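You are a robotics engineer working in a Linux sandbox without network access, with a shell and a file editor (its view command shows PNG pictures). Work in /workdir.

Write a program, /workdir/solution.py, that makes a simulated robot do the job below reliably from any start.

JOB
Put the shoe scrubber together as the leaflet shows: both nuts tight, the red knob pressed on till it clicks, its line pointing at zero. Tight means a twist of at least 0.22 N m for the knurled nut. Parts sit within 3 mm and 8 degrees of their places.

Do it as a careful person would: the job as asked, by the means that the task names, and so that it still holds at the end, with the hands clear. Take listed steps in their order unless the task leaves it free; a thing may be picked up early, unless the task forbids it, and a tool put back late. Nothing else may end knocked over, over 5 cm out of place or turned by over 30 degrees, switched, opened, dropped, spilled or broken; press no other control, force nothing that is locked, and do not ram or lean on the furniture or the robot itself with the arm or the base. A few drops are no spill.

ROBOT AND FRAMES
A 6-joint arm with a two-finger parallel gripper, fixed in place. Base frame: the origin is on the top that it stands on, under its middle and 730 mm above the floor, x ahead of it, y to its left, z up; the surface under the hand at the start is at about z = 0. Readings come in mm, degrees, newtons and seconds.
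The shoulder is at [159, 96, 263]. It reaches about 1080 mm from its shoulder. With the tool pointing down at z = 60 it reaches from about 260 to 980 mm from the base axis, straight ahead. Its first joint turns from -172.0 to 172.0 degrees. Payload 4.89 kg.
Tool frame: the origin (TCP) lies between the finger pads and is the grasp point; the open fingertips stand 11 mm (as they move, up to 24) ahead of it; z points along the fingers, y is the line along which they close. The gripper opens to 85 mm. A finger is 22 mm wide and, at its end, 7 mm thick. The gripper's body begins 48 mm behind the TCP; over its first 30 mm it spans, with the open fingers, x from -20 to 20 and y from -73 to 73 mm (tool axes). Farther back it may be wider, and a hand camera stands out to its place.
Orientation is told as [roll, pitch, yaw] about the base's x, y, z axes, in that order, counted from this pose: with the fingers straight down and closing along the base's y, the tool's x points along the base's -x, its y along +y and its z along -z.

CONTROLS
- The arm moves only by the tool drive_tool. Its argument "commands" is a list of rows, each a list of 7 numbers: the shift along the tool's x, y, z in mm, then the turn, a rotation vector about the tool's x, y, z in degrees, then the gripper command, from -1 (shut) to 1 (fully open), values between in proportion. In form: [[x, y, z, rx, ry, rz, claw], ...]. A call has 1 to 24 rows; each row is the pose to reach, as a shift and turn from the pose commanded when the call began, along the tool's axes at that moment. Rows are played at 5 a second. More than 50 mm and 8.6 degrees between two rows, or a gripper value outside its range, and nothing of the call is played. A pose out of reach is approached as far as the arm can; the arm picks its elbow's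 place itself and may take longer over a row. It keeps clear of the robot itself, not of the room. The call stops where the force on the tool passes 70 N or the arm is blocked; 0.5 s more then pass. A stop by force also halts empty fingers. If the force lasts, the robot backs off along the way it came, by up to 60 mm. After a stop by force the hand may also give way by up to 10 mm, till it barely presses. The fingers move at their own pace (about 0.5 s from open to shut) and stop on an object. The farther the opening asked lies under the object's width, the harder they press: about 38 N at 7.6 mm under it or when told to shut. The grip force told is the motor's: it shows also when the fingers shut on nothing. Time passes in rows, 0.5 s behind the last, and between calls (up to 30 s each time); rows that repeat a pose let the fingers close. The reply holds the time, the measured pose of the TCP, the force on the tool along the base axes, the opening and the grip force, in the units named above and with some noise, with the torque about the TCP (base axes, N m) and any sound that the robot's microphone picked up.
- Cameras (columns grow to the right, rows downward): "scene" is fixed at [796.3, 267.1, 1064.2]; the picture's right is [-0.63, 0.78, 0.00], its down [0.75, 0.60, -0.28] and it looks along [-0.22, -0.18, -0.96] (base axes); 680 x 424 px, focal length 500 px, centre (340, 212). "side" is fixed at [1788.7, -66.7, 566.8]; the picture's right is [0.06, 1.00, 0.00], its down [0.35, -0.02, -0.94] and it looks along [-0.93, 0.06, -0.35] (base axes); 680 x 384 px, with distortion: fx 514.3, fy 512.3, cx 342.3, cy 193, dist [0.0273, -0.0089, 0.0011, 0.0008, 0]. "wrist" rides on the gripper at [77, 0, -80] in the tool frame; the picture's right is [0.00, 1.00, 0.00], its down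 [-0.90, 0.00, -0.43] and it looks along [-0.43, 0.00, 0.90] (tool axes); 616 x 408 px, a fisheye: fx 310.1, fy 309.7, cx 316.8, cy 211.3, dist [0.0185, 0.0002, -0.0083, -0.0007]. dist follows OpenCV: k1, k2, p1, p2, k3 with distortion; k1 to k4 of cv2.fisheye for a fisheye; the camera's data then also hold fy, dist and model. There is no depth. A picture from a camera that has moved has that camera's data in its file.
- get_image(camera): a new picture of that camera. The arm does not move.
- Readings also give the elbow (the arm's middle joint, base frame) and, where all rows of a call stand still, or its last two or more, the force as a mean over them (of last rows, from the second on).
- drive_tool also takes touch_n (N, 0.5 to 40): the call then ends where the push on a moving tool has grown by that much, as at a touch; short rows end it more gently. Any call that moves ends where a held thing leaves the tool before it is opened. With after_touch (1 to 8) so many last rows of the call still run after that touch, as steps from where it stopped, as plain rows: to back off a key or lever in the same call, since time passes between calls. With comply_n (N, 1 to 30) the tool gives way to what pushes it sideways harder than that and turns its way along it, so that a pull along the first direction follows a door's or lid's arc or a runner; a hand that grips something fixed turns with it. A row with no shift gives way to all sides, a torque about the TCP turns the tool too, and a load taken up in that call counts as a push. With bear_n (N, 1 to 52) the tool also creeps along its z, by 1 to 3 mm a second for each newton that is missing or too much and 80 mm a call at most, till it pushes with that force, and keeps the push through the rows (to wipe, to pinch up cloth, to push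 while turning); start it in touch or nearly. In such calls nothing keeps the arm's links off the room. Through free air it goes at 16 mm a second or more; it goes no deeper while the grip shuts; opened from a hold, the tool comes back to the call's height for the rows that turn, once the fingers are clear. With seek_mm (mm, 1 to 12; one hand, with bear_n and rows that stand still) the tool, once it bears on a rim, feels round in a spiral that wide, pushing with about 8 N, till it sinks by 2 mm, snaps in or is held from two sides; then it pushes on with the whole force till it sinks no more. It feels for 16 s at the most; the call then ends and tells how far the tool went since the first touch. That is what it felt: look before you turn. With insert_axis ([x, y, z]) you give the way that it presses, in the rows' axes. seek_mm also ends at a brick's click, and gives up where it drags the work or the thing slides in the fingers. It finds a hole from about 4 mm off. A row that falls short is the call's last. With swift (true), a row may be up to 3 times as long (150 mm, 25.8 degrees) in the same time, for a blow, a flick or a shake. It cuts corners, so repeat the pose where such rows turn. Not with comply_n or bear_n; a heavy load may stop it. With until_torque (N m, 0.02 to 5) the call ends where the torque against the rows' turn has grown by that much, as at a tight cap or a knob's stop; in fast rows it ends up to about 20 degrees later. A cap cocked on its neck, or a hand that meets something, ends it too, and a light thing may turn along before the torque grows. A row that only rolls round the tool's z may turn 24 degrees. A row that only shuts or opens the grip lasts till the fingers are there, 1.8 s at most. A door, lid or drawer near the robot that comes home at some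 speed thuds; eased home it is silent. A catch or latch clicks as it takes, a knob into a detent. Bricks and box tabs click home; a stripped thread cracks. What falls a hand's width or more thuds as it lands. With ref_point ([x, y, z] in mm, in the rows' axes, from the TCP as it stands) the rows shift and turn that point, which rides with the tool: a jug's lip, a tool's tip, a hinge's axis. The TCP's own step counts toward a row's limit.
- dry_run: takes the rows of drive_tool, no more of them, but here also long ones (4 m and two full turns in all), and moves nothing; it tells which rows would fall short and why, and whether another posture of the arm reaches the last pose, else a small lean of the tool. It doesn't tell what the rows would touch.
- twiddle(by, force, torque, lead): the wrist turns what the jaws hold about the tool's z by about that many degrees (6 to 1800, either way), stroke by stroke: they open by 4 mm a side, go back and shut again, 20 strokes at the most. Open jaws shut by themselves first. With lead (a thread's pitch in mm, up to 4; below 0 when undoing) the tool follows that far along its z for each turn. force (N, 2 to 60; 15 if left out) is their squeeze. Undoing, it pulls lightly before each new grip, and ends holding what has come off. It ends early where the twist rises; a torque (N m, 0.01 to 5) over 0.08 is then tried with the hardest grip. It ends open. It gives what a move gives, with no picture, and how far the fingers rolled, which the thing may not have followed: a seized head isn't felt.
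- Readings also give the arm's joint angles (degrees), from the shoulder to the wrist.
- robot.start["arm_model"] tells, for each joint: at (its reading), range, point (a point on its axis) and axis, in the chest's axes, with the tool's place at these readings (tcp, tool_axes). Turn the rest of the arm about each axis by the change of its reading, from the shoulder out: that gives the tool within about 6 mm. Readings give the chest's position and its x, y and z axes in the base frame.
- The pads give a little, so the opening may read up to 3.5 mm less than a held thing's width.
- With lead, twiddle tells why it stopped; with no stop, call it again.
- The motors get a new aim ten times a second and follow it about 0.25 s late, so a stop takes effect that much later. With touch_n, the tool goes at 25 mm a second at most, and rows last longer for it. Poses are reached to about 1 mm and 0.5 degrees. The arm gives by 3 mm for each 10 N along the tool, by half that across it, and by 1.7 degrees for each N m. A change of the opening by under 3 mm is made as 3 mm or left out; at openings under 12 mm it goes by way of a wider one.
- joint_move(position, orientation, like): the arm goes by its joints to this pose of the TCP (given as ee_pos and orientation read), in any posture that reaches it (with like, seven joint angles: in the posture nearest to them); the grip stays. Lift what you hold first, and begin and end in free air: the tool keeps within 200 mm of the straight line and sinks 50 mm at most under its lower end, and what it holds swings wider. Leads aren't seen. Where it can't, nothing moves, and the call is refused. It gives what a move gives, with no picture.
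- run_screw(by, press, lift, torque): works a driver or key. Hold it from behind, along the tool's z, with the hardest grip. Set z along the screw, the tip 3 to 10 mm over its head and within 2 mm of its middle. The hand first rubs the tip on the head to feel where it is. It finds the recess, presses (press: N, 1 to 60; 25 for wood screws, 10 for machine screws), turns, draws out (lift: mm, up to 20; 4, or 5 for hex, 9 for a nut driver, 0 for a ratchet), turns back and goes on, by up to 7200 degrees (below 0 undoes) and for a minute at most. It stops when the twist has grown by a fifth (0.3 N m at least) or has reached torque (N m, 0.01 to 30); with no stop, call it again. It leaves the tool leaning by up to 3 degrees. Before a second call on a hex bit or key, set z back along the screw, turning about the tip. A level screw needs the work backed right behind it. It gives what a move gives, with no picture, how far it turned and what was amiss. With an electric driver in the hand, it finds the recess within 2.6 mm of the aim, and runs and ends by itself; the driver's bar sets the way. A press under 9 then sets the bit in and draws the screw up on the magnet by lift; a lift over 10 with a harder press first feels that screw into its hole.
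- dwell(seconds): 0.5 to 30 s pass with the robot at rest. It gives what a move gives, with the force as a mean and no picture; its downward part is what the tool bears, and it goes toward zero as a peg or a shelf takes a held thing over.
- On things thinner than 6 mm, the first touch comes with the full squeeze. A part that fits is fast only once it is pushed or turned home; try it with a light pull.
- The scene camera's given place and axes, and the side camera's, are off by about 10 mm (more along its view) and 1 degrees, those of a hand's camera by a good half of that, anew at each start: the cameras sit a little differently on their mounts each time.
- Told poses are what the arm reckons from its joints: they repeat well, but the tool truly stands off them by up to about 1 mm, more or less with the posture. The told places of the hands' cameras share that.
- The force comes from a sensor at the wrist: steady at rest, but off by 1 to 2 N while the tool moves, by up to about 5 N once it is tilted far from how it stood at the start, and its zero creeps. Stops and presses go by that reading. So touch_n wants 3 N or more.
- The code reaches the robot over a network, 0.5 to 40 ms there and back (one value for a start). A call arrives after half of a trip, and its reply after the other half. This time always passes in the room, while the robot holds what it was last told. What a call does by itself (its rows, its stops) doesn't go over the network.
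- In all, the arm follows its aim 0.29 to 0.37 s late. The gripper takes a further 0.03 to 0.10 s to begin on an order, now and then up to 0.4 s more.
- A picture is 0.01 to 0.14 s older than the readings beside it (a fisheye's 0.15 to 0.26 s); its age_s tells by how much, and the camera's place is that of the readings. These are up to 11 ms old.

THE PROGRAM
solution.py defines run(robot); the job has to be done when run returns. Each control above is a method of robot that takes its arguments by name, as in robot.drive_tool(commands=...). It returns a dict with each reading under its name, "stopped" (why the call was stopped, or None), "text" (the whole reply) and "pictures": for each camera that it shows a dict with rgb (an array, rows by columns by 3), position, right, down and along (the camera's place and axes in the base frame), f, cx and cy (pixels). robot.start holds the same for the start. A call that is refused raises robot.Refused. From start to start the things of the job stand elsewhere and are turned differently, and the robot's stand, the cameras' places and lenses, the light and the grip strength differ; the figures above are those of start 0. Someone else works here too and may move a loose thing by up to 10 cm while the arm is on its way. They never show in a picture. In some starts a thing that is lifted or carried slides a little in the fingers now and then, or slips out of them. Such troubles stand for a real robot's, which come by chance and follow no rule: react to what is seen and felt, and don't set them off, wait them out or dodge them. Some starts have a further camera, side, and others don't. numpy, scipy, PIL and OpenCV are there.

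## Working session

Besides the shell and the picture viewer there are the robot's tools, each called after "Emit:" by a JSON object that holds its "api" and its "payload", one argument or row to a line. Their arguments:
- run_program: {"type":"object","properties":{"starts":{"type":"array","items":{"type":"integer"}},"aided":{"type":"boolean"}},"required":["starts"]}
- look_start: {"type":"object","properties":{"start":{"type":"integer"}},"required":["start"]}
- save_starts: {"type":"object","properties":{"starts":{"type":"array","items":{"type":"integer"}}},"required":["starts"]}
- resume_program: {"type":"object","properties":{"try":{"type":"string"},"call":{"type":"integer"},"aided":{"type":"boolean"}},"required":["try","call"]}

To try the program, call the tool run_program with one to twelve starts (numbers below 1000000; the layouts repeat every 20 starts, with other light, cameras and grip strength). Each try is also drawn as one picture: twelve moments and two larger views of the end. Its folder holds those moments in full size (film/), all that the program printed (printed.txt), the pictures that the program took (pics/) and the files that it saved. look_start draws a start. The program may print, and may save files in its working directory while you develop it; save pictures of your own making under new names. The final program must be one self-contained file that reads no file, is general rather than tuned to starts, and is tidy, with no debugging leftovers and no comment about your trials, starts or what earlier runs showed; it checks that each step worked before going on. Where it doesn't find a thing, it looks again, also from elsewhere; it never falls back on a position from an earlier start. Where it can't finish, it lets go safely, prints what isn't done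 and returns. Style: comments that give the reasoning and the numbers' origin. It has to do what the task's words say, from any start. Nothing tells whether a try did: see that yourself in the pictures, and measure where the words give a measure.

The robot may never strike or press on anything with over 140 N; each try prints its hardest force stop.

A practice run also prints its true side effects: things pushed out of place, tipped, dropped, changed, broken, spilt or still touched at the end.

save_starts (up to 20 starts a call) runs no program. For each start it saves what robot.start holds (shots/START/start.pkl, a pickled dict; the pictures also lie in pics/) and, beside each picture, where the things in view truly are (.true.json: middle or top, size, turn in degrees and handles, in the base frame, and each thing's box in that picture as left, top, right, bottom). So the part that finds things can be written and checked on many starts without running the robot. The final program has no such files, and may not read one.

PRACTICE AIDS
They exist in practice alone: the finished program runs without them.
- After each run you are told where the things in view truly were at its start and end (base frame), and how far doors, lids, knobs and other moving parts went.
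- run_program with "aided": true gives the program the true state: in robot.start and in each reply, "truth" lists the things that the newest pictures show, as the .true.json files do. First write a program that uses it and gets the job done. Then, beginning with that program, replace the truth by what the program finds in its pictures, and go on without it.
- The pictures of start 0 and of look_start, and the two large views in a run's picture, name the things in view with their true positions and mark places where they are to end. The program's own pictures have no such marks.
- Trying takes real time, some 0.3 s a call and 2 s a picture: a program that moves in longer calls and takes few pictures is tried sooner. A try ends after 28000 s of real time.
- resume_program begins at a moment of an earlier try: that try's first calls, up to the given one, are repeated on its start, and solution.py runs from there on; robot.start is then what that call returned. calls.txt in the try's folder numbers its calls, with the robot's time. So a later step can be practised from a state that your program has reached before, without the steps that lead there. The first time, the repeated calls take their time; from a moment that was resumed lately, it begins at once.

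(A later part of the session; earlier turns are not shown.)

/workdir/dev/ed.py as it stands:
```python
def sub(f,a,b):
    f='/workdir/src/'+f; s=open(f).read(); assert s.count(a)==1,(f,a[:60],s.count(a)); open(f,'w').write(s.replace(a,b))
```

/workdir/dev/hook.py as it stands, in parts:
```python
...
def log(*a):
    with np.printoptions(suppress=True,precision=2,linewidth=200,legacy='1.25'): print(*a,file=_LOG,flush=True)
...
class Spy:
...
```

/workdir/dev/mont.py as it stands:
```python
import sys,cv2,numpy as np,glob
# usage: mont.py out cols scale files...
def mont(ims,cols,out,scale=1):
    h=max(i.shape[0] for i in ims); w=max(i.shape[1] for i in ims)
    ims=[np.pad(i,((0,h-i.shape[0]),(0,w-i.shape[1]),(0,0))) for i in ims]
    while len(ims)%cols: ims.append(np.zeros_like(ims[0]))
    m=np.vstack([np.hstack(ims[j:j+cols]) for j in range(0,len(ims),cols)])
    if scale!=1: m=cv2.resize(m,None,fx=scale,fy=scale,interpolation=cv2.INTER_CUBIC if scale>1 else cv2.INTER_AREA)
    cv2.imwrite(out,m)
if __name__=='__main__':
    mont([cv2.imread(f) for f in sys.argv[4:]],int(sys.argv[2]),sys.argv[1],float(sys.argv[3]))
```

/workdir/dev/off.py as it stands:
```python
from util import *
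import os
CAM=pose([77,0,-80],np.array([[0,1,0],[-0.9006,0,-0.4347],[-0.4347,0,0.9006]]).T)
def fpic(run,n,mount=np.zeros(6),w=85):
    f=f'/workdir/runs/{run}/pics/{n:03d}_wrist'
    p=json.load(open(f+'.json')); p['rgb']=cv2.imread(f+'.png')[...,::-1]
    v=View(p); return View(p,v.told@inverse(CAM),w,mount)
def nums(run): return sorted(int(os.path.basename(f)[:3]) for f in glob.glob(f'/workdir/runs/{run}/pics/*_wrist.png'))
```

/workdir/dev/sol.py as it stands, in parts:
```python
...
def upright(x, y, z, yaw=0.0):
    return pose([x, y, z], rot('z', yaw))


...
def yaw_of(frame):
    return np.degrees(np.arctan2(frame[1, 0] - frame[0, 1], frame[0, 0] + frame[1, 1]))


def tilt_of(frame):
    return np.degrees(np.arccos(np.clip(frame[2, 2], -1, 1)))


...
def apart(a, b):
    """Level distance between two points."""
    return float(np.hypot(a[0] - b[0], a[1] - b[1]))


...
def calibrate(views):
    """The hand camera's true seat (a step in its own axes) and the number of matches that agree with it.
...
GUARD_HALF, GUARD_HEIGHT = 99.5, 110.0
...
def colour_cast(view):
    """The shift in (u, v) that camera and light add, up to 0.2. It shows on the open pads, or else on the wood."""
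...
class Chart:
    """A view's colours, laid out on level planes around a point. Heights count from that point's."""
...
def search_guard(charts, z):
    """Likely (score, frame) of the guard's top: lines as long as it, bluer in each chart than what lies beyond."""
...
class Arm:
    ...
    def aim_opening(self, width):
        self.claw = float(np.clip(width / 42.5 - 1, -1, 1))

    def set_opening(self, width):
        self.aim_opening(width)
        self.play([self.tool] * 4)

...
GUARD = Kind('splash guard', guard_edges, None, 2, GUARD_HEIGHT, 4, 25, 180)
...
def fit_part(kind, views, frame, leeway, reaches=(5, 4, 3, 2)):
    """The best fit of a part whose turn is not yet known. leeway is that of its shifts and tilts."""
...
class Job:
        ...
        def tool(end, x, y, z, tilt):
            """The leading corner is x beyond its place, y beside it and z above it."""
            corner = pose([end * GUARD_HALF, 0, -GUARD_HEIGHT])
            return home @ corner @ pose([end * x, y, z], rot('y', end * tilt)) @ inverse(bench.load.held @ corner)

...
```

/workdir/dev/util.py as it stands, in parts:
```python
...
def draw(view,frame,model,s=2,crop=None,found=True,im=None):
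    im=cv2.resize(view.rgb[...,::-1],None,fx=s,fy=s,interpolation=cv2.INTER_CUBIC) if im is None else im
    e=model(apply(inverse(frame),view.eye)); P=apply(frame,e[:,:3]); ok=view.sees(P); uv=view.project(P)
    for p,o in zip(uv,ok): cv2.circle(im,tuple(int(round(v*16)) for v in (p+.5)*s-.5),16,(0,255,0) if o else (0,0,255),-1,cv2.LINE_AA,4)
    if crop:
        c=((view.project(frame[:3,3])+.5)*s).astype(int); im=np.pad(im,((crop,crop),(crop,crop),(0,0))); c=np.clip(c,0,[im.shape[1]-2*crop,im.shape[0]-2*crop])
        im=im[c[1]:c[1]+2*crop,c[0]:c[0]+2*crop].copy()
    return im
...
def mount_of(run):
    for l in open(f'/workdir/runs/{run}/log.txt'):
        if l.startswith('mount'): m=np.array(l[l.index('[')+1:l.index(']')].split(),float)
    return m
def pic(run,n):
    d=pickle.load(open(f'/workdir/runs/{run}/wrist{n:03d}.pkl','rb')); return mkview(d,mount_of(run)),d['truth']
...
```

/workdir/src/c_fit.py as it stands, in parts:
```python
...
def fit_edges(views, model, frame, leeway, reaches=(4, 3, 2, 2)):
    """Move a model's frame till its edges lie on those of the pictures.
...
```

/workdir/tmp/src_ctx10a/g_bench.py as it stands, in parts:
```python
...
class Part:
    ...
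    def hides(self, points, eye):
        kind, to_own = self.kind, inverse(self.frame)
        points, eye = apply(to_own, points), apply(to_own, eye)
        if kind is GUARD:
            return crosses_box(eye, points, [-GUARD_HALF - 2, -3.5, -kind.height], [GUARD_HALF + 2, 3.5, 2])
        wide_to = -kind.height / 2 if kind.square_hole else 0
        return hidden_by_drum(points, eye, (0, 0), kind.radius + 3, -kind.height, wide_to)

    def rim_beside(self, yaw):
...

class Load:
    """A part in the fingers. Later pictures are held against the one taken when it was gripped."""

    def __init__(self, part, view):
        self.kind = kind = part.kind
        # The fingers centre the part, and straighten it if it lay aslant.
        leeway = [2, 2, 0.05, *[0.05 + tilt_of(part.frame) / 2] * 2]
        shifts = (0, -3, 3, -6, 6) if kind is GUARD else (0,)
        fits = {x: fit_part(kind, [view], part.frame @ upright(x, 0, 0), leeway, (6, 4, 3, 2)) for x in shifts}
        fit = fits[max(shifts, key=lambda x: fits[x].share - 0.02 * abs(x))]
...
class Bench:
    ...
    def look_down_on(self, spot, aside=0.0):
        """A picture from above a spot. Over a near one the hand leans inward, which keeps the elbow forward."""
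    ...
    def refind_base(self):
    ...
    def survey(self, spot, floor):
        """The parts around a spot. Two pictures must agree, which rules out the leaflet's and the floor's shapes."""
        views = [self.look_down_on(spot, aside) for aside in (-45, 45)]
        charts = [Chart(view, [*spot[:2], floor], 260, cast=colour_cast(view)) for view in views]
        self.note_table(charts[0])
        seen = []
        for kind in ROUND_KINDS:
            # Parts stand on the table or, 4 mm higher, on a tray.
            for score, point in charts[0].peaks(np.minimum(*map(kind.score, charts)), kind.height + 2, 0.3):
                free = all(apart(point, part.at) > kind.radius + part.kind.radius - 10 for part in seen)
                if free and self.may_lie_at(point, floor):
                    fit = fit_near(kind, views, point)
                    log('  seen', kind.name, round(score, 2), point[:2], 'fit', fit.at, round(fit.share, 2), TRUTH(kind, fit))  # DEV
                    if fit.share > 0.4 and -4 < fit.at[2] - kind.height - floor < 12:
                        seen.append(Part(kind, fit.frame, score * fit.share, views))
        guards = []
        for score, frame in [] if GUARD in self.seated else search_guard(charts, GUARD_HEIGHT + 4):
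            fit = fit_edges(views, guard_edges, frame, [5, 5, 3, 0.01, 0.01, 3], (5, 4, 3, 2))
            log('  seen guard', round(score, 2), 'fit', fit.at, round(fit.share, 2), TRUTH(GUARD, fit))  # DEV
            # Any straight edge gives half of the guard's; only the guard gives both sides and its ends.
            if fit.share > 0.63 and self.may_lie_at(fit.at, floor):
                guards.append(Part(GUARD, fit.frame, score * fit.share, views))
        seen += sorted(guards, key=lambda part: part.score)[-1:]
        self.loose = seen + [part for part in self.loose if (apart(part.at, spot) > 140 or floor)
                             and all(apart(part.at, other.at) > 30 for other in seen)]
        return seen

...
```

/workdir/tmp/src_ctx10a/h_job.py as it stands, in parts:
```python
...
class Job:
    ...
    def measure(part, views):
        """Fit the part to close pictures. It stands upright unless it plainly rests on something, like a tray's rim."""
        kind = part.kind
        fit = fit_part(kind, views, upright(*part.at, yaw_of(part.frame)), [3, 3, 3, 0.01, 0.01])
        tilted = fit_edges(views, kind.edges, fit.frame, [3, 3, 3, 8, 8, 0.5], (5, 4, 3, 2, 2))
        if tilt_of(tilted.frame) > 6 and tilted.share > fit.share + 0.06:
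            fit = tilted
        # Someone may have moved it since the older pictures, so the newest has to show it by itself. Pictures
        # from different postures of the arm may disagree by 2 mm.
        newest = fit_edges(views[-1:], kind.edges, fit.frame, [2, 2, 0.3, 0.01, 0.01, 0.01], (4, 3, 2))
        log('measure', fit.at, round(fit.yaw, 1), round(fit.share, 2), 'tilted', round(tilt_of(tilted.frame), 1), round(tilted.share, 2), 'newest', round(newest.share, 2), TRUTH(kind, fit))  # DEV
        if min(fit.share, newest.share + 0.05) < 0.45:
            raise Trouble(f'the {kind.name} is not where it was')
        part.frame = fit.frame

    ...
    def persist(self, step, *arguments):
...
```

```bash
cd /workdir/dev; cat > t1.py <<'E'
from off import *
run='045_start1013'
m,a=calibrate([fpic(run,n) for n in (8,10,13,15,18,20,23)]); print(m,a)
ims=[]
for pair in ((446,448),(463,465)):
    views=[fpic(run,n,m) for n in pair]
    spot=np.array([418,-150,0.])
    charts=[Chart(v,spot,260,cast=colour_cast(v)) for v in views]
    for score,frame in search_guard(charts,GUARD_HEIGHT+4):
        for lee in ([5,5,3,0.01,0.01,3],[5,5,6,0.01,4,3]):
          for reaches in ((5,4,3,2),(8,6,4,3,2,2)):
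            fit=fit_edges(views,guard_edges,frame,lee,reaches)
            print(pair,round(score,2),frame[:3,3],round(yaw_of(frame)),lee,len(reaches),fit.at,round(fit.yaw,1),round(tilt_of(fit.frame),1),round(fit.share,2),fit.count)
        ims+=[draw(v,fit.frame,guard_edges,3,300) for v in views]
        break
mont(ims,2,'../tmp/m.png')
E
python3 t1.py
```

```text
[ 0.85 -0.83 -6.15  0.14  0.22 -0.09] 1223
(446, 448) 0.94 [ 418. -150.  114.] 96 [5, 5, 3, 0.01, 0.01, 3] 4 [ 418.52 -150.62  113.1 ] 96.0 0.0 0.76 152
(446, 448) 0.94 [ 418. -150.  114.] 96 [5, 5, 3, 0.01, 0.01, 3] 6 [ 418.56 -150.51  113.24] 95.9 0.0 0.77 152
(446, 448) 0.94 [ 418. -150.  114.] 96 [5, 5, 6, 0.01, 4, 3] 4 [ 418.53 -150.53  113.12] 95.9 0.1 0.77 152
(446, 448) 0.94 [ 418. -150.  114.] 96 [5, 5, 6, 0.01, 4, 3] 6 [ 418.55 -150.53  113.31] 95.9 0.1 0.78 152
(463, 465) 0.84 [ 417.78 -147.51  114.  ] 95 [5, 5, 3, 0.01, 0.01, 3] 4 [ 418.02 -148.87  117.38] 95.1 0.0 0.56 144
(463, 465) 0.84 [ 417.78 -147.51  114.  ] 95 [5, 5, 3, 0.01, 0.01, 3] 6 [ 418.06 -148.83  117.18] 95.1 0.0 0.54 144
(463, 465) 0.84 [ 417.78 -147.51  114.  ] 95 [5, 5, 6, 0.01, 4, 3] 4 [ 418.06 -150.79  120.53] 95.8 4.6 0.72 145
(463, 465) 0.84 [ 417.78 -147.51  114.  ] 95 [5, 5, 6, 0.01, 4, 3] 6 [ 418.05 -150.83  120.57] 95.8 4.6 0.72 145
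```

View /workdir/tmp/m.png

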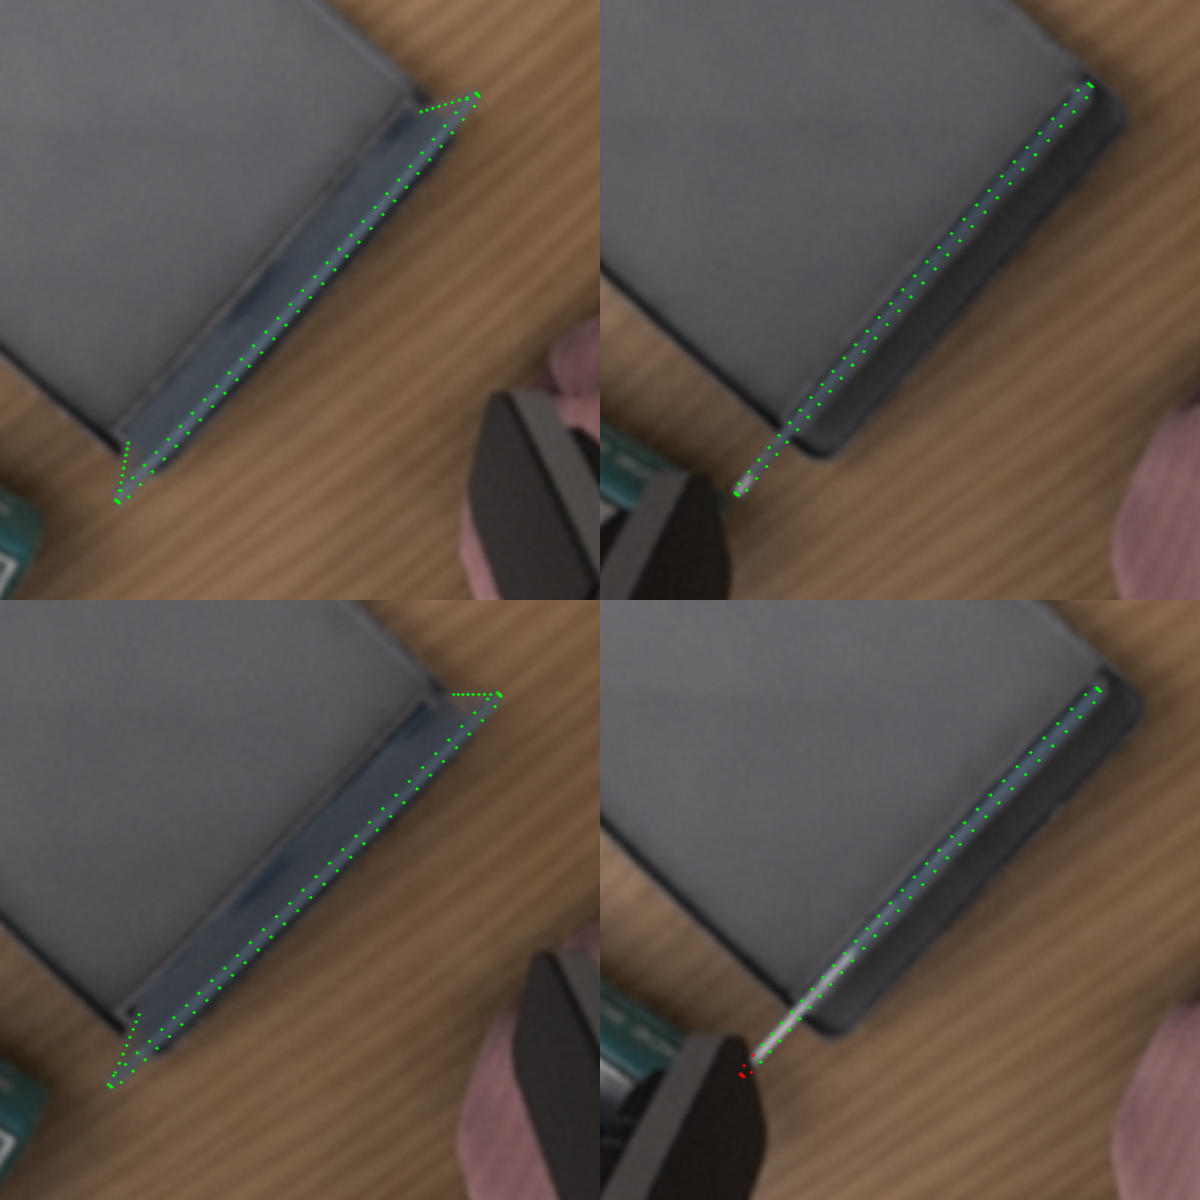

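```bash
cd /workdir; for f in runs/*/printed.txt; do if grep -q "slipped out" $f; then d=$(dirname $f); echo "== $d $(grep -c 'slipped out' $f) $(tail -1 $f | cut -c1-80)"; fi; done; grep -n "DEV" src/*.py | cut -c1-200
```

```text
== runs/024_start161 6 The shoe scrubber is put together.
== runs/024_start163 2 The shoe scrubber is put together.
== runs/024_start164 4 The shoe scrubber is put together.
== runs/024_start165 2 The shoe scrubber is put together.
== runs/024_start166 3 Stopped, as no soap cup was found. Not done: soap cup.
== runs/024_start167 2 Stopped, as no splash guard was found. Not done: splash guard, speed knob.
== runs/037_start229 1 The shoe scrubber is put together.
== runs/040_start264 1 The shoe scrubber is put together.
== runs/040_start307 1 The shoe scrubber is put together.
== runs/040_start312 1 The shoe scrubber is put together.
== runs/040_start341 2 Stopped, as no speed knob was found. Not done: speed knob, soap cup.
== runs/041_start280 1 Stopped, as no speed knob was found. Not done: speed knob, soap cup.
== runs/042_start280 1 no speed knob was found
== runs/044_start233 1 The shoe scrubber is put together.
== runs/045_start1011 1 The shoe scrubber is put together.
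== runs/045_start1013 1 Stopped, as no splash guard was found. Not done: splash guard, speed knob, soap 
src/g_bench.py:101:        log('gripped', difference(part.frame, fit.frame), round(fit.share, 2), TRUTH(kind, fit))  # DEV
src/g_bench.py:122:        log('held', difference(starts[0], fit.frame), round(fit.share, 2), round(fits[0].share, 2), TRUTH(kind, fit))  # DEV
src/g_bench.py:286:            log('find_base', fit.at, fit.yaw, fit.share, fit.count)  # DEV
src/g_bench.py:310:            log('mount', self.arm.mount, agreeing, 'base', fit.at, fit.yaw, fit.share)  # DEV
src/g_bench.py:319:        log('follow_base', difference(self.base, fit.frame)[[0, 1, 2, 5]], round(fit.share, 2), fit.count)  # DEV
src/g_bench.py:329:            log('refind_base', fit.at, fit.yaw, fit.share, fit.count)  # DEV
src/g_bench.py:357:                    log('  seen', kind.name, round(score, 2), point[:2], 'fit', fit.at, round(fit.share, 2), TRUTH(kind, fit))  # DEV
src/g_bench.py:363:            log('  seen guard', round(score, 2), 'fit', fit.at, round(fit.share, 2), TRUTH(GUARD, fit))  # DEV
src/h_job.py:107:                log('grip', kind.name, round(cost), yaw, lean, room)  # DEV
src/h_job.py:122:        log('measure', fit.at, round(fit.yaw, 1), round(fit.share, 2), 'tilted', round(tilt_of(tilted.frame), 1), round(tilted.share, 2), 'newest', round(newest.share, 2), TRUTH(kind,
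src/h_job.py:173:        log('deeper', part.at[2] - apply(arm.tool, [0, 0, tip_reach(kind.width)])[2], part.at[2])  # DEV
src/h_job.py:236:        log('stood guard', arm.at[2] - grip[2, 3], bool(arm.stopped))  # DEV
src/h_job.py:256:            log('feed', difference(at_height(place, 0), at_height(aim, 0))[[0, 1, 5]], difference(at_height(place, 0), rest)[[0, 1, 2, 5]], bool(arm.stopped))  # DEV
src/h_job.py:274:            log('lower', self.load_frame()[2, 3], bool(arm.stopped))  # DEV
src/h_job.py:299:            log('feed', y, corner_offset(), bool(arm.stopped))  # DEV
src/h_job.py:306:        log('run up', corner_offset(), bool(arm.stopped))  # DEV
src/h_job.py:309:        log('lower', corner_offset(), self.load_frame()[2, 3], bool(arm.stopped), arm.force)  # DEV
src/h_job.py:359:            log('seated', kind.name, difference(home, fit.frame)[[0, 1, 2, 5]], round(fit.share, 2), fit.count, TRUTH(kind, fit))  # DEV
src/h_job.py:384:        log('felt', apply(arm.tool, [0, 0, tip_reach(opening)])[2], seat.home)  # DEV
src/h_job.py:432:            log('tighten', turned, twist, round(arm.twist - zero, 2), arm.stopped and arm.stopped[:50])  # DEV
src/h_job.py:448:            log('press', pushed, arm.at, arm.force, arm.heard)  # DEV
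src/h_job.py:579:                log('TROUBLE', trouble)  # DEV
src/h_job.py:613:    robot = Spy(robot)  # DEV
```

```bash
cd /workdir; for d in 037_start229 040_start264 040_start307 040_start312 040_start341 041_start280 044_start233; do echo "== $d"; n=$(grep -n "TROUBLE the part slipped" runs/$d/log.txt | cut -d: -f1); for k in $n; do head -$k runs/$d/log.txt | grep "^grip " | tail -1; head -$k runs/$d/log.txt | tail -6 | cut -c1-210; done; done
```

```text
== 037_start229
grip splash guard 10 93.7104542000843 0 10
  #425 drive 10 {'touch_n': 10} t 972.8 [415.9, 361.7, 112.6] [0.0, 0.2, 93.5] F [0.5, -0.3, 0.5] Tz 0.0 w 25.5 0.1 j 30.2 20.2 -63.3  
  #426 drive 4  t 974.5 [415.9, 361.7, 112.6] [0.0, 0.2, 94.0] F [0.5, -0.51, 0.72] Tz 0.0 w 4.0 38.9 j 30.2 20.2 -63.8  
  #427 PIC wrist114
gripped [ 0.67  0.91 -0.    0.   -0.    0.68] 0.58 ERR [-0.9  1.4 -0.7] yaw 0 tilt 0
  #428 drive 8  t 976.0 [416.4, 361.3, 161.7] [0.1, -0.3, 93.5] F [0.5, -0.7, 0.1] Tz -0.03 w 0.0 34.8 j 29.9 14.4 -63.6 STOP stopped in row 6: the held thing left the tool; the commanded pose is now the measur
TROUBLE the part slipped out of the fingers
== 040_start264
grip white brush disc 1 15 0 10
  #259 drive 7 {'touch_n': 10} t 418.4 [306.2, 164.4, 43.4] [0.1, -0.2, 15.1] F [0.1, 0.0, -0.4] Tz 0.0 w 51.9 0.1 j 6.7 15.0 -8.4  
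  #260 drive 4  t 420.0 [306.1, 164.4, 43.5] [0.1, -0.2, 15.1] F [-0.01, 0.14, -0.38] Tz 0.01 w 31.6 36.8 j 6.7 15.0 -8.4  
  #261 PIC wrist079
gripped [-0.3  -0.29 -0.    0.   -0.    1.75] 0.68 ERR [-1.4 -0.9  0.4] yaw 2 tilt 0
  #262 drive 8  t 422.3 [305.5, 163.7, 94.0] [0.1, -0.2, 15.1] F [-0.54, 0.36, -0.93] Tz -0.01 w 0.0 28.3 j 6.6 -1.4 -8.5 STOP stopped in row 8: the held thing left the tool; the commanded pose is now the measu
TROUBLE the part slipped out of the fingers
== 040_start307
grip white brush disc 72 285 -24 10
  #287 drive 3  t 461.2 [365.2, -437.1, 180.5] [-2.9, 32.9, -61.2] F [-3.54, 1.03, -1.26] Tz -0.05 w 31.3 42.8 j -66.9 31.6 -4.8  
  #288 drive 4 {'touch_n': 12.0} t 462.6 [365.2, -437.2, 177.6] [-2.9, 33.1, -61.0] F [-2.1, 0.4, 0.7] Tz -0.06 w 31.3 43.2 j -66.8 31.9 -4.9 STOP stopped in row 4: the force on the tool changed by as much as w
feed [ 2.69 -2.03  5.  ] [  2.48  -0.73 166.34   4.91] True
  #289 drive 3  t 463.9 [364.9, -435.2, 178.3] [-3.6, 32.5, -56.5] F [-7.12, 3.67, -5.98] Tz -0.21 w 31.3 42.2 j -65.7 31.3 -7.8  
  #290 drive 3 {'touch_n': 12.0} t 465.1 [366.4, -436.5, 178.5] [-3.5, 32.9, -56.2] F [-0.9, 0.2, -0.7] Tz -0.03 w 18.5 2.9 j -65.6 31.7 -8.0 STOP stopped in row 3: the force on the tool changed by as much as w
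TROUBLE the part slipped out of the fingers
== 040_start312
grip yellow brush disc 19 270 -6 10
gripped [-0.2  -0.09  0.   -0.    0.   -1.75] 0.78 ERR [ 0.1 -0.1 -0.5] yaw 0 tilt 0
  #164 drive 8  t 275.7 [188.1, -265.0, 92.8] [0.0, 6.0, -90.1] F [0.43, -0.39, -1.36] Tz 0.01 w 31.2 50.4 j -91.2 0.0 -1.1  
  #165 PIC wrist054
held [-0.04 -0.17  0.04 -0.11  0.32  0.  ] 1.0 1.0 ERR [ 0.3 -0.3 -0.6] yaw 0 tilt 0
  #166 drive 15  t 277.5 [227.1, -352.9, 226.9] [0.0, 6.0, -90.1] F [0.1, -0.4, -1.5] Tz 0.0 w 0.0 38.0 j -85.1 -5.5 5.0 STOP stopped in row 6: the held thing left the tool; the commanded pose is now the measur
TROUBLE the part slipped out of the fingers
== 040_start341
grip yellow brush disc 1 345 0 10
  #191 drive 7 {'touch_n': 10} t 314.9 [833.4, -102.2, 42.8] [0.2, 0.1, -14.8] F [-0.5, 0.8, 0.0] Tz 0.01 w 52.1 0.0 j -17.5 54.7 -2.6  
  #192 drive 4  t 316.6 [833.6, -102.2, 42.8] [0.1, 0.0, -14.8] F [-0.55, 0.8, 1.6] Tz 0.01 w 31.5 50.9 j -17.5 54.7 -2.6  
  #193 PIC wrist061
gripped [ 0.53  0.6  -0.01  0.    0.    0.5 ] 0.64 ERR [-0.5  1.3 -0.3] yaw -0 tilt 0
  #194 drive 8  t 318.1 [833.5, -102.7, 92.1] [0.1, 0.0, -14.8] F [0.1, 0.3, -0.3] Tz -0.01 w 0.0 40.9 j -17.5 50.9 -2.7 STOP stopped in row 6: the held thing left the tool; the commanded pose is now the measur
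TROUBLE the part slipped out of the fingers
grip speed knob 10 255 0 10
gripped [-0.1  -0.74 -0.   -0.   -0.    1.34] 0.85 ERR [ 0.6  0.3 -0. ] yaw 1 tilt 0
  #447 drive 8  t 1002.3 [348.1, 430.8, 86.4] [0.2, 0.3, -105.3] F [0.12, -0.3, -0.16] Tz -0.05 w 31.5 50.5 j 41.2 24.4 146.6  
  #448 PIC wrist121
held [ 0.61  0.17  0.41 -0.75  0.05  0.21] 0.96 0.96 ERR [-0.2  0.5 -0.2] yaw 2 tilt 1
  #449 drive 18  t 1005.5 [536.1, 240.4, 234.8] [-0.5, 0.2, -60.1] F [0.3, 0.1, -0.2] Tz -0.02 w 0.0 41.5 j 12.2 11.2 72.3 STOP stopped in row 13: the held thing left the tool; the commanded pose is now the mea
TROUBLE the part slipped out of the fingers
== 041_start280
grip speed knob 8 345 0 10
gripped [ 0.59 -0.46 -0.   -0.   -0.   -0.42] 0.78 ERR [-0.9  0.4  1.2] yaw -1 tilt 0
  #424 drive 8  t 946.5 [375.6, 420.8, 87.1] [-0.1, 0.2, -14.6] F [-0.92, 0.48, -0.69] Tz 0.0 w 31.7 42.2 j 38.3 25.2 52.9  
  #425 PIC wrist116
held [ 0.25 -0.33 -0.08 -0.12 -0.34  0.17] 1.0 1.0 ERR [-0.7  1.   1.2] yaw 0 tilt 0
  #426 drive 22  t 950.9 [648.3, 172.8, 235.6] [0.3, -0.4, -101.2] F [-0.8, 1.0, -0.3] Tz -0.02 w 0.0 31.1 j 3.9 20.8 105.1 STOP stopped in row 18: the held thing left the tool; the commanded pose is now the me
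TROUBLE the part slipped out of the fingers
== 044_start233
grip white brush disc 74 330 -24 10
gripped [-0.41  0.21 -0.   -0.   -0.   -0.25] 0.61 ERR [-0.5  1.2  0.1] yaw 0 tilt 0
  #260 drive 8  t 422.0 [245.7, -132.1, 90.2] [0.0, 24.0, -30.0] F [0.85, 1.26, -1.49] Tz 0.1 w 31.6 39.2 j -58.0 1.3 -25.9  
  #261 PIC wrist080
held [ 0.14  0.05  0.63 -0.02 -0.64 -0.  ] 0.75 0.75 ERR [-0.8  1.5  0.4] yaw 0 tilt 0
  #262 drive 18  t 425.9 [275.7, -443.4, 232.5] [-0.2, 24.9, -87.1] F [1.43, 0.21, -0.99] Tz 0.13 w 0.0 25.1 j -81.0 17.9 5.5 STOP stopped in row 18: the held thing left the tool; the commanded pose is now the 
TROUBLE the part slipped out of the fingers
```

```bash
cd /workdir/dev; cat > t2.py <<'E'
from util import *
import re,sys
from multiprocessing import Pool
def work(run):
    out=[];pics=[];done=set()
    try: mount_of(run)
    except Exception: return out
    for l in open(f'/workdir/runs/{run}/log.txt'):
        if 'PIC wrist' in l: pics.append(int(l.split('wrist')[1]))
        if 'seen guard' in l:
            at=np.array(l[l.index('[')+1:l.index(']')].split(),float)
            pair=tuple(pics[-2:])
            if pair in done: continue
            done.add(pair)
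            if len(done)%3: continue
            (va,T),(vb,T2)=pic(run,pair[0]),pic(run,pair[1]); views=[va,vb]
            spot=(va.tool[:3,3]+vb.tool[:3,3])/2*[1,1,0]
            charts=[Chart(v,spot,260,cast=colour_cast(v)) for v in views]
            G=[t for t in (T or [])+(T2 or []) if t['name']=='splash guard']
            for score,frame in search_guard(charts,GUARD_HEIGHT+4):
                fit=fit_edges(views,guard_edges,frame,[5,5,3,0.01,0.01,3],(5,4,3,2))
                t=fit_edges(views,guard_edges,fit.frame,[3,3,3,8,8,0.5],(5,4,3,2,2))
                u=fit_edges(views,guard_edges,fit.frame,[3,3,6,0.01,4,1],(5,4,3,2,2))
                true=bool(G) and apart(G[0]['centre'],fit.at)<10
                out.append((run,pair,true,round(score,2),round(fit.share,2),round(t.share,2),round(tilt_of(t.frame),1),round(u.share,2),round(tilt_of(u.frame),1),round(u.at[2]),fit.count))
    return out
runs=[r.split('/')[-1] for r in sorted(glob.glob('/workdir/runs/04[014]_*'))]
with Pool(2) as p: R=sum(p.map(work,runs),[])
pickle.dump(R,open('../tmp/t2.pkl','wb'))
print(len(R),sum(r[2] for r in R))
print('false, top by lengthwise'); [print(r) for r in sorted([r for r in R if not r[2]],key=lambda r:-r[7])[:14]]
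print('false, top by both'); [print(r) for r in sorted([r for r in R if not r[2]],key=lambda r:-r[5])[:8]]
print('true, top gain'); [print(r) for r in sorted([r for r in R if r[2]],key=lambda r:r[4]-r[7])[:8]]
print('true, top gain both'); [print(r) for r in sorted([r for r in R if r[2]],key=lambda r:r[4]-r[5])[:8]]
print('true tilt', np.percentile([r[8] for r in R if r[2]],[50,90,99,100]),np.percentile([r[6] for r in R if r[2]],[50,90,99,100]))
E
OMP_NUM_THREADS=1 timeout 560 python3 t2.py
```

```text
82 56
false, top by lengthwise
('041_start179', (71, 72), False, 0.68, 0.73, 0.74, 0.2, 0.71, 0.0, 111, 73)
('040_start314', (161, 162), False, 0.69, 0.45, 0.45, 0.7, 0.49, 1.6, 106, 136)
('040_start314', (317, 318), False, 0.7, 0.48, 0.46, 0.4, 0.48, 0.2, 114, 136)
('040_start179', (62, 63), False, 0.5, 0.45, 0.47, 0.2, 0.47, 0.4, 115, 100)
('040_start316', (57, 58), False, 0.48, 0.35, 0.36, 0.3, 0.37, 0.6, 110, 108)
('040_start312', (65, 66), False, 0.52, 0.32, 0.36, 1.1, 0.36, 0.7, 113, 104)
('040_start314', (317, 318), False, 0.53, 0.43, 0.47, 0.7, 0.36, 0.3, 112, 108)
('041_start305', (40, 41), False, 0.65, 0.33, 0.33, 0.1, 0.36, 0.3, 115, 108)
('040_start314', (161, 162), False, 0.47, 0.33, 0.33, 0.3, 0.33, 0.3, 114, 108)
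('040_start341', (107, 108), False, 0.48, 0.33, 0.33, 0.5, 0.33, 0.4, 116, 104)
('044_start245', (39, 40), False, 0.57, 0.33, 0.33, 0.3, 0.33, 0.2, 116, 108)
('044_start341', (106, 107), False, 0.5, 0.32, 0.33, 1.3, 0.32, 0.3, 115, 104)
('041_start280', (102, 103), False, 0.67, 0.29, 0.29, 0.3, 0.3, 0.5, 112, 104)
('041_start280', (102, 103), False, 0.61, 0.29, 0.29, 0.9, 0.29, 1.0, 116, 152)
false, top by both
('041_start179', (71, 72), False, 0.68, 0.73, 0.74, 0.2, 0.71, 0.0, 111, 73)
('040_start179', (62, 63), False, 0.5, 0.45, 0.47, 0.2, 0.47, 0.4, 115, 100)
('040_start314', (317, 318), False, 0.53, 0.43, 0.47, 0.7, 0.36, 0.3, 112, 108)
('040_start314', (317, 318), False, 0.7, 0.48, 0.46, 0.4, 0.48, 0.2, 114, 136)
('040_start314', (161, 162), False, 0.69, 0.45, 0.45, 0.7, 0.49, 1.6, 106, 136)
('040_start312', (65, 66), False, 0.52, 0.32, 0.36, 1.1, 0.36, 0.7, 113, 104)
('040_start316', (57, 58), False, 0.48, 0.35, 0.36, 0.3, 0.37, 0.6, 110, 108)
('040_start314', (161, 162), False, 0.47, 0.33, 0.33, 0.3, 0.33, 0.3, 114, 108)
true, top gain
('041_start313', (58, 59), True, 0.82, 0.6, 0.96, 2.4, 0.92, 0.6, 113, 108)
('040_start179', (62, 63), True, 0.84, 0.64, 0.93, 1.2, 0.88, 0.9, 113, 108)
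('041_start276', (57, 58), True, 0.98, 0.85, 0.98, 1.5, 0.96, 0.9, 112, 100)
('040_start313', (15, 16), True, 0.89, 0.85, 0.91, 2.4, 0.94, 0.8, 113, 104)
('040_start315', (57, 58), True, 0.88, 0.85, 0.98, 2.9, 0.93, 0.3, 114, 104)
('040_start264', (66, 67), True, 0.62, 0.9, 0.98, 1.9, 0.98, 0.9, 112, 60)
('040_start312', (65, 66), True, 0.86, 0.89, 0.99, 2.2, 0.97, 0.8, 114, 104)
('040_start314', (375, 376), True, 0.7, 0.68, 0.76, 2.0, 0.76, 1.0, 112, 168)
true, top gain both
('041_start313', (58, 59), True, 0.82, 0.6, 0.96, 2.4, 0.92, 0.6, 113, 108)
('040_start179', (62, 63), True, 0.84, 0.64, 0.93, 1.2, 0.88, 0.9, 113, 108)
('040_start314', (253, 254), True, 0.93, 0.82, 0.98, 2.5, 0.81, 0.3, 113, 108)
('040_start314', (97, 98), True, 0.93, 0.81, 0.96, 2.6, 0.8, 0.3, 113, 108)
('041_start314', (57, 58), True, 0.97, 0.73, 0.87, 2.9, 0.73, 0.1, 113, 138)
('040_start315', (57, 58), True, 0.88, 0.85, 0.98, 2.9, 0.93, 0.3, 114, 104)
('041_start276', (57, 58), True, 0.98, 0.85, 0.98, 1.5, 0.96, 0.9, 112, 100)
('044_start257', (57, 58), True, 0.96, 0.85, 0.98, 2.4, 0.84, 0.1, 114, 104)
true tilt [0.3  0.85 1.3  1.3 ] [1.9  2.65 3.08 3.3 ]
```

```bash
cd /workdir/dev; cat > t3.py <<'E'
from util import *
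from multiprocessing import Pool
def work(run):
    out=[];pics=[];kind=None;sv=None;last=None;n=0
    try: mount_of(run)
    except Exception: return out
    for l in open(f'/workdir/runs/{run}/log.txt'):
        if 'PIC wrist' in l: pics.append(int(l.split('wrist')[1]))
        if 'seen guard' in l: sv=pics[-2:]; n=0
        if l.startswith('grip '): kind=l
        if l.startswith('measure') and 'guard' in kind and sv:
            at=np.array(l[l.index('[')+1:l.index(']')].split(),float); yaw=float(l[l.index(']')+1:].split()[0])
            ns=sv+pics[-1:] if n==0 else pics[-2:]
            views=[pic(run,k)[0] for k in ns]
            fit=fit_part(GUARD,views,upright(*at,yaw),[3,3,3,0.01,0.01])
            u=fit_edges(views,guard_edges,fit.frame,[3,3,6,0.01,4,1],(5,4,3,2,2))
            out.append((run,n,round(fit.share,2),round(u.share,2),round(tilt_of(u.frame),1),l[l.index('tilted'):l.index('newest')])); n+=1
    return out
runs=[r.split('/')[-1] for r in sorted(glob.glob('/workdir/runs/0[34]*_*'))]
runs=[r for r in runs if glob.glob(f'/workdir/runs/{r}/wrist000.pkl') or glob.glob(f'/workdir/runs/{r}/wrist001.pkl')]
with Pool(2) as p: R=sum(p.map(work,runs),[])
for n in (0,1):
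    Q=[r for r in R if r[1]==n]; print(n,len(Q),np.percentile([r[4] for r in Q],[50,90,99,100]))
    [print(r) for r in sorted(Q,key=lambda r:-r[4])[:5]]
print(sorted(R,key=lambda r:-float(r[5].split()[1]))[:5])
E
OMP_NUM_THREADS=1 timeout 560 python3 t3.py
cat > t1.py <<'E'
from off import *
run='045_start1013'
m=np.array([ 0.85,-0.83,-6.15,0.14,0.22,-0.09])
N=[n for n in nums(run) if n>=463]
for a,b in zip(N[::2],N[1::2]):
    views=[fpic(run,n,m) for n in (a,b)]
    spot=(views[0].tool[:3,3]+views[1].tool[:3,3])/2*[1,1,0]
    if apart(spot,(418,-150))>260: continue
    charts=[Chart(v,spot,260,cast=colour_cast(v)) for v in views]
    for score,frame in search_guard(charts,GUARD_HEIGHT+4)[:2]:
        fit=fit_edges(views,guard_edges,frame,[5,5,3,0.01,0.01,3],(5,4,3,2))
        u=fit_edges(views,guard_edges,fit.frame,[3,3,6,0.01,4,1],(5,4,3,2,2))
        print(a,b,spot,round(score,2),fit.at,round(fit.share,2),u.at,round(u.share,2),round(tilt_of(u.frame),1))
E
python3 t1.py
```

```text
0 41 [0.2 0.6 0.9 0.9]
('040_start312', 0, 0.72, 0.78, 0.9, 'tilted 3.0 0.82 ')
('041_start314', 0, 0.7, 0.7, 0.9, 'tilted 3.5 0.8 ')
('037_start229', 0, 0.83, 0.88, 0.7, 'tilted 1.7 0.93 ')
('037_start213', 0, 0.86, 0.85, 0.6, 'tilted 2.4 0.92 ')
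('040_start307', 0, 0.84, 0.84, 0.6, 'tilted 2.6 0.86 ')
1 40 [0.2  0.9  0.96 1.  ]
('040_start307', 1, 0.66, 0.73, 1.0, 'tilted 1.5 0.76 ')
('037_start213', 1, 0.74, 0.75, 0.9, 'tilted 1.2 0.75 ')
('041_start313', 1, 0.73, 0.71, 0.9, 'tilted 0.9 0.71 ')
('041_start314', 1, 0.8, 0.81, 0.9, 'tilted 1.0 0.83 ')
('044_start233', 1, 0.52, 0.56, 0.9, 'tilted 1.6 0.53 ')
[('041_start314', 0, 0.7, 0.7, 0.9, 'tilted 3.5 0.8 '), ('041_start313', 0, 0.8, 0.8, 0.2, 'tilted 3.2 0.82 '), ('040_start312', 0, 0.72, 0.78, 0.9, 'tilted 3.0 0.82 '), ('040_start264', 0, 0.89, 0.87, 0.1, 'tilted 2.8 0.91 '), ('044_start249', 0, 0.84, 0.86, 0.1, 'tilted 2.8 0.92 ')]
463 465 [ 416.58 -130.4     0.  ] 0.83 [ 418.03 -148.93  117.17] 0.56 [ 417.99 -150.79  120.99] 0.74 4.7
473 475 [ 475.74 -336.46    0.  ] 0.47 [ 421.81 -173.7   114.57] 0.53 [ 421.27 -173.81  117.96] 0.68 3.8
488 490 [ 348.99 -214.74    0.  ] 0.95 [ 419.61 -149.16  115.73] 0.59 [ 418.7  -150.29  118.01] 0.7 2.5
525 527 [559.28  -3.52   0.  ] 0.6 [ 415.71 -133.58  115.78] 0.58 [ 416.33 -133.27  118.6 ] 0.6 0.9
529 531 [411.35  78.08   0.  ] 0.54 [ 222.89 -135.4   115.87] 0.5 [ 223.49 -136.33  116.97] 0.48 0.4
529 531 [411.35  78.08   0.  ] 0.51 [ 310.45 -156.11  113.33] 0.11 [ 310.18 -155.7   114.63] 0.13 0.7
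534 536 [ 222.78 -320.32    0.  ] 0.93 [ 418.74 -146.04  118.1 ] 0.66 [ 418.2  -150.34  119.69] 0.86 3.4
534 536 [ 222.78 -320.32    0.  ] 0.5 [364.45 -84.39 114.6 ] 0.13 [363.31 -84.13 114.17] 0.12 0.9
```

```bash
cd /workdir/dev; python3 - <<'E'
from ed import sub
sub('g_bench.py','''class Load:
''','''def fit_guard(views, frame):
    """The guard stands upright or, with one end on its holder's wall, tilted lengthwise by 4.5 degrees."""
    fit = fit_edges(views, guard_edges, frame, [5, 5, 6, 0.01, 4, 3], (5, 4, 3, 2))
    if tilt_of(fit.frame) > 2:
        return fit
    return fit_edges(views, guard_edges, upright(*fit.at, fit.yaw), [3, 3, 3, 0.01, 0.01, 3], (5, 4, 3, 2))


class Load:
''')
sub('g_bench.py','''            fit = fit_edges(views, guard_edges, frame, [5, 5, 3, 0.01, 0.01, 3], (5, 4, 3, 2))
''','''            fit = fit_guard(views, frame)
''')
sub('h_job.py','''        fit = fit_part(kind, views, upright(*part.at, yaw_of(part.frame)), [3, 3, 3, 0.01, 0.01])
''','''        if kind is GUARD:
            fit = fit_guard(views, part.frame)
        else:
            fit = fit_part(kind, views, upright(*part.at, yaw_of(part.frame)), [3, 3, 3, 0.01, 0.01])
''')
E
cat > res2.py <<'E'

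FROM=10
def run(robot):
    robot=Spy(robot); job=Job(robot); b=job.bench
    job.arm.mount=np.array([0.85,-0.83,-6.15,0.14,0.22,-0.09]); b.base=upright(309,-437,0,-162)
    for seat in job.to_do[:FROM]:
        if seat.kind.square_hole: b.stacks[seat.spindle]=seat.home
        elif seat.spindle is None: b.seated[seat.kind]=upright(*seat.at,seat.home)
    job.to_do=job.to_do[FROM:]
    b.loose=[Part(GUARD,upright(418,-147,110))]
    job.arm.aim_opening(85); job.arm.set_opening(85)
    b.refind_base()
    try:
        job.persist(job.attempt,job.to_do[0]); job.arm.aim_opening(85); b.look_down_on(b.base[:3,3])
    except Unfinished as e: print(e)
E
./build.sh dev/res2.py; cat > t4.py <<'E'
from util import *
from multiprocessing import Pool
def work(run):
    out=[];pics=[];done=set()
    for l in open(f'/workdir/runs/{run}/log.txt'):
        if 'PIC wrist' in l: pics.append(int(l.split('wrist')[1]))
        if 'seen guard' in l:
            pair=tuple(pics[-2:])
            if pair in done: continue
            done.add(pair)
            if len(done)%2: continue
            (va,T),(vb,T2)=pic(run,pair[0]),pic(run,pair[1]); views=[va,vb]
            spot=(va.tool[:3,3]+vb.tool[:3,3])/2*[1,1,0]
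            charts=[Chart(v,spot,260,cast=colour_cast(v)) for v in views]
            G=[t for t in (T or [])+(T2 or []) if t['name']=='splash guard']
            for score,frame in search_guard(charts,GUARD_HEIGHT+4):
                old=fit_edges(views,guard_edges,frame,[5,5,3,0.01,0.01,3],(5,4,3,2)); new=fit_guard(views,frame)
                true=bool(G) and apart(G[0]['centre'],old.at)<10
                out.append((run,pair,true,round(old.share,2),round(new.share,2),round(tilt_of(new.frame),1),round(new.at[2],1),round(apart(G[0]['centre'],new.at),1) if G else None))
    return out
runs=[r.split('/')[-1] for r in sorted(glob.glob('/workdir/runs/04[014]_*'))]
with Pool(2) as p: R=sum(p.map(work,runs),[])
T=[r for r in R if r[2]];F=[r for r in R if not r[2]]
print(len(T),len(F),'true passing old/new',sum(r[3]>.63 for r in T),sum(r[4]>.63 for r in T),'false passing',sum(r[3]>.63 for r in F),sum(r[4]>.63 for r in F))
[print(r) for r in sorted(T,key=lambda r:r[4]-r[3])[:5]]; print([r for r in T if r[5]>0.5]); [print(r) for r in sorted(F,key=lambda r:-r[4])[:5]]
E
OMP_NUM_THREADS=1 timeout 560 python3 t4.py
```

```text
85 70 true passing old/new 82 81 false passing 3 2
('040_start313', (45, 46), True, 0.94, 0.84, 3.5, 115.6, 5.0)
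('044_start233', (48, 49), True, 0.64, 0.56, 0.0, 113.6, 0.4)
('041_start179', (39, 40), True, 0.86, 0.8, 0.0, 111.1, 0.5)
('040_start314', (375, 376), True, 0.68, 0.64, 0.0, 109.6, 6.5)
('044_start341', (61, 62), True, 0.9, 0.87, 0.0, 113.3, 0.3)
[('040_start179', (34, 35), True, 0.84, 0.9, 2.1, 111.9, 1.8), ('040_start179', (62, 63), True, 0.64, 0.76, 2.8, 114.8, 5.1), ('040_start313', (45, 46), True, 0.94, 0.84, 3.5, 115.6, 5.0), ('044_start231', (67, 68), True, 0.39, 0.46, 2.6, 114.1, 5.2)]
('041_start179', (71, 72), False, 0.73, 0.73, 0.0, 111.2, 15.6)
('040_start314', (167, 168), False, 0.7, 0.71, 0.0, 110.1, 14.8)
('044_start245', (102, 103), False, 0.58, 0.62, 0.0, 108.6, 99.9)
('040_start179', (56, 57), False, 0.67, 0.61, 0.0, 112.5, 53.6)
('040_start313', (37, 38), False, 0.51, 0.58, 0.0, 114.3, 339.2)
```

```bash
cd /workdir/dev; python3 - <<'E'
from ed import sub
sub('g_bench.py','''    fit = fit_edges(views, guard_edges, frame, [5, 5, 6, 0.01, 4, 3], (5, 4, 3, 2))
    if tilt_of(fit.frame) > 2:
        return fit
    return fit_edges(views, guard_edges, upright(*fit.at, fit.yaw), [3, 3, 3, 0.01, 0.01, 3], (5, 4, 3, 2))
''','''    reaches = (5, 4, 3, 2)
    level = fit_edges(views, guard_edges, upright(*frame[:3, 3], yaw_of(frame)), [5, 5, 3, 0.01, 0.01, 3], reaches)
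    tilted = fit_edges(views, guard_edges, frame, [5, 5, 6, 0.01, 4, 3], reaches)
    return tilted if tilt_of(tilted.frame) > 2 and tilted.share > level.share + 0.03 else level
''')
E
./build.sh dev/res2.py
```

```text
(no output)
```

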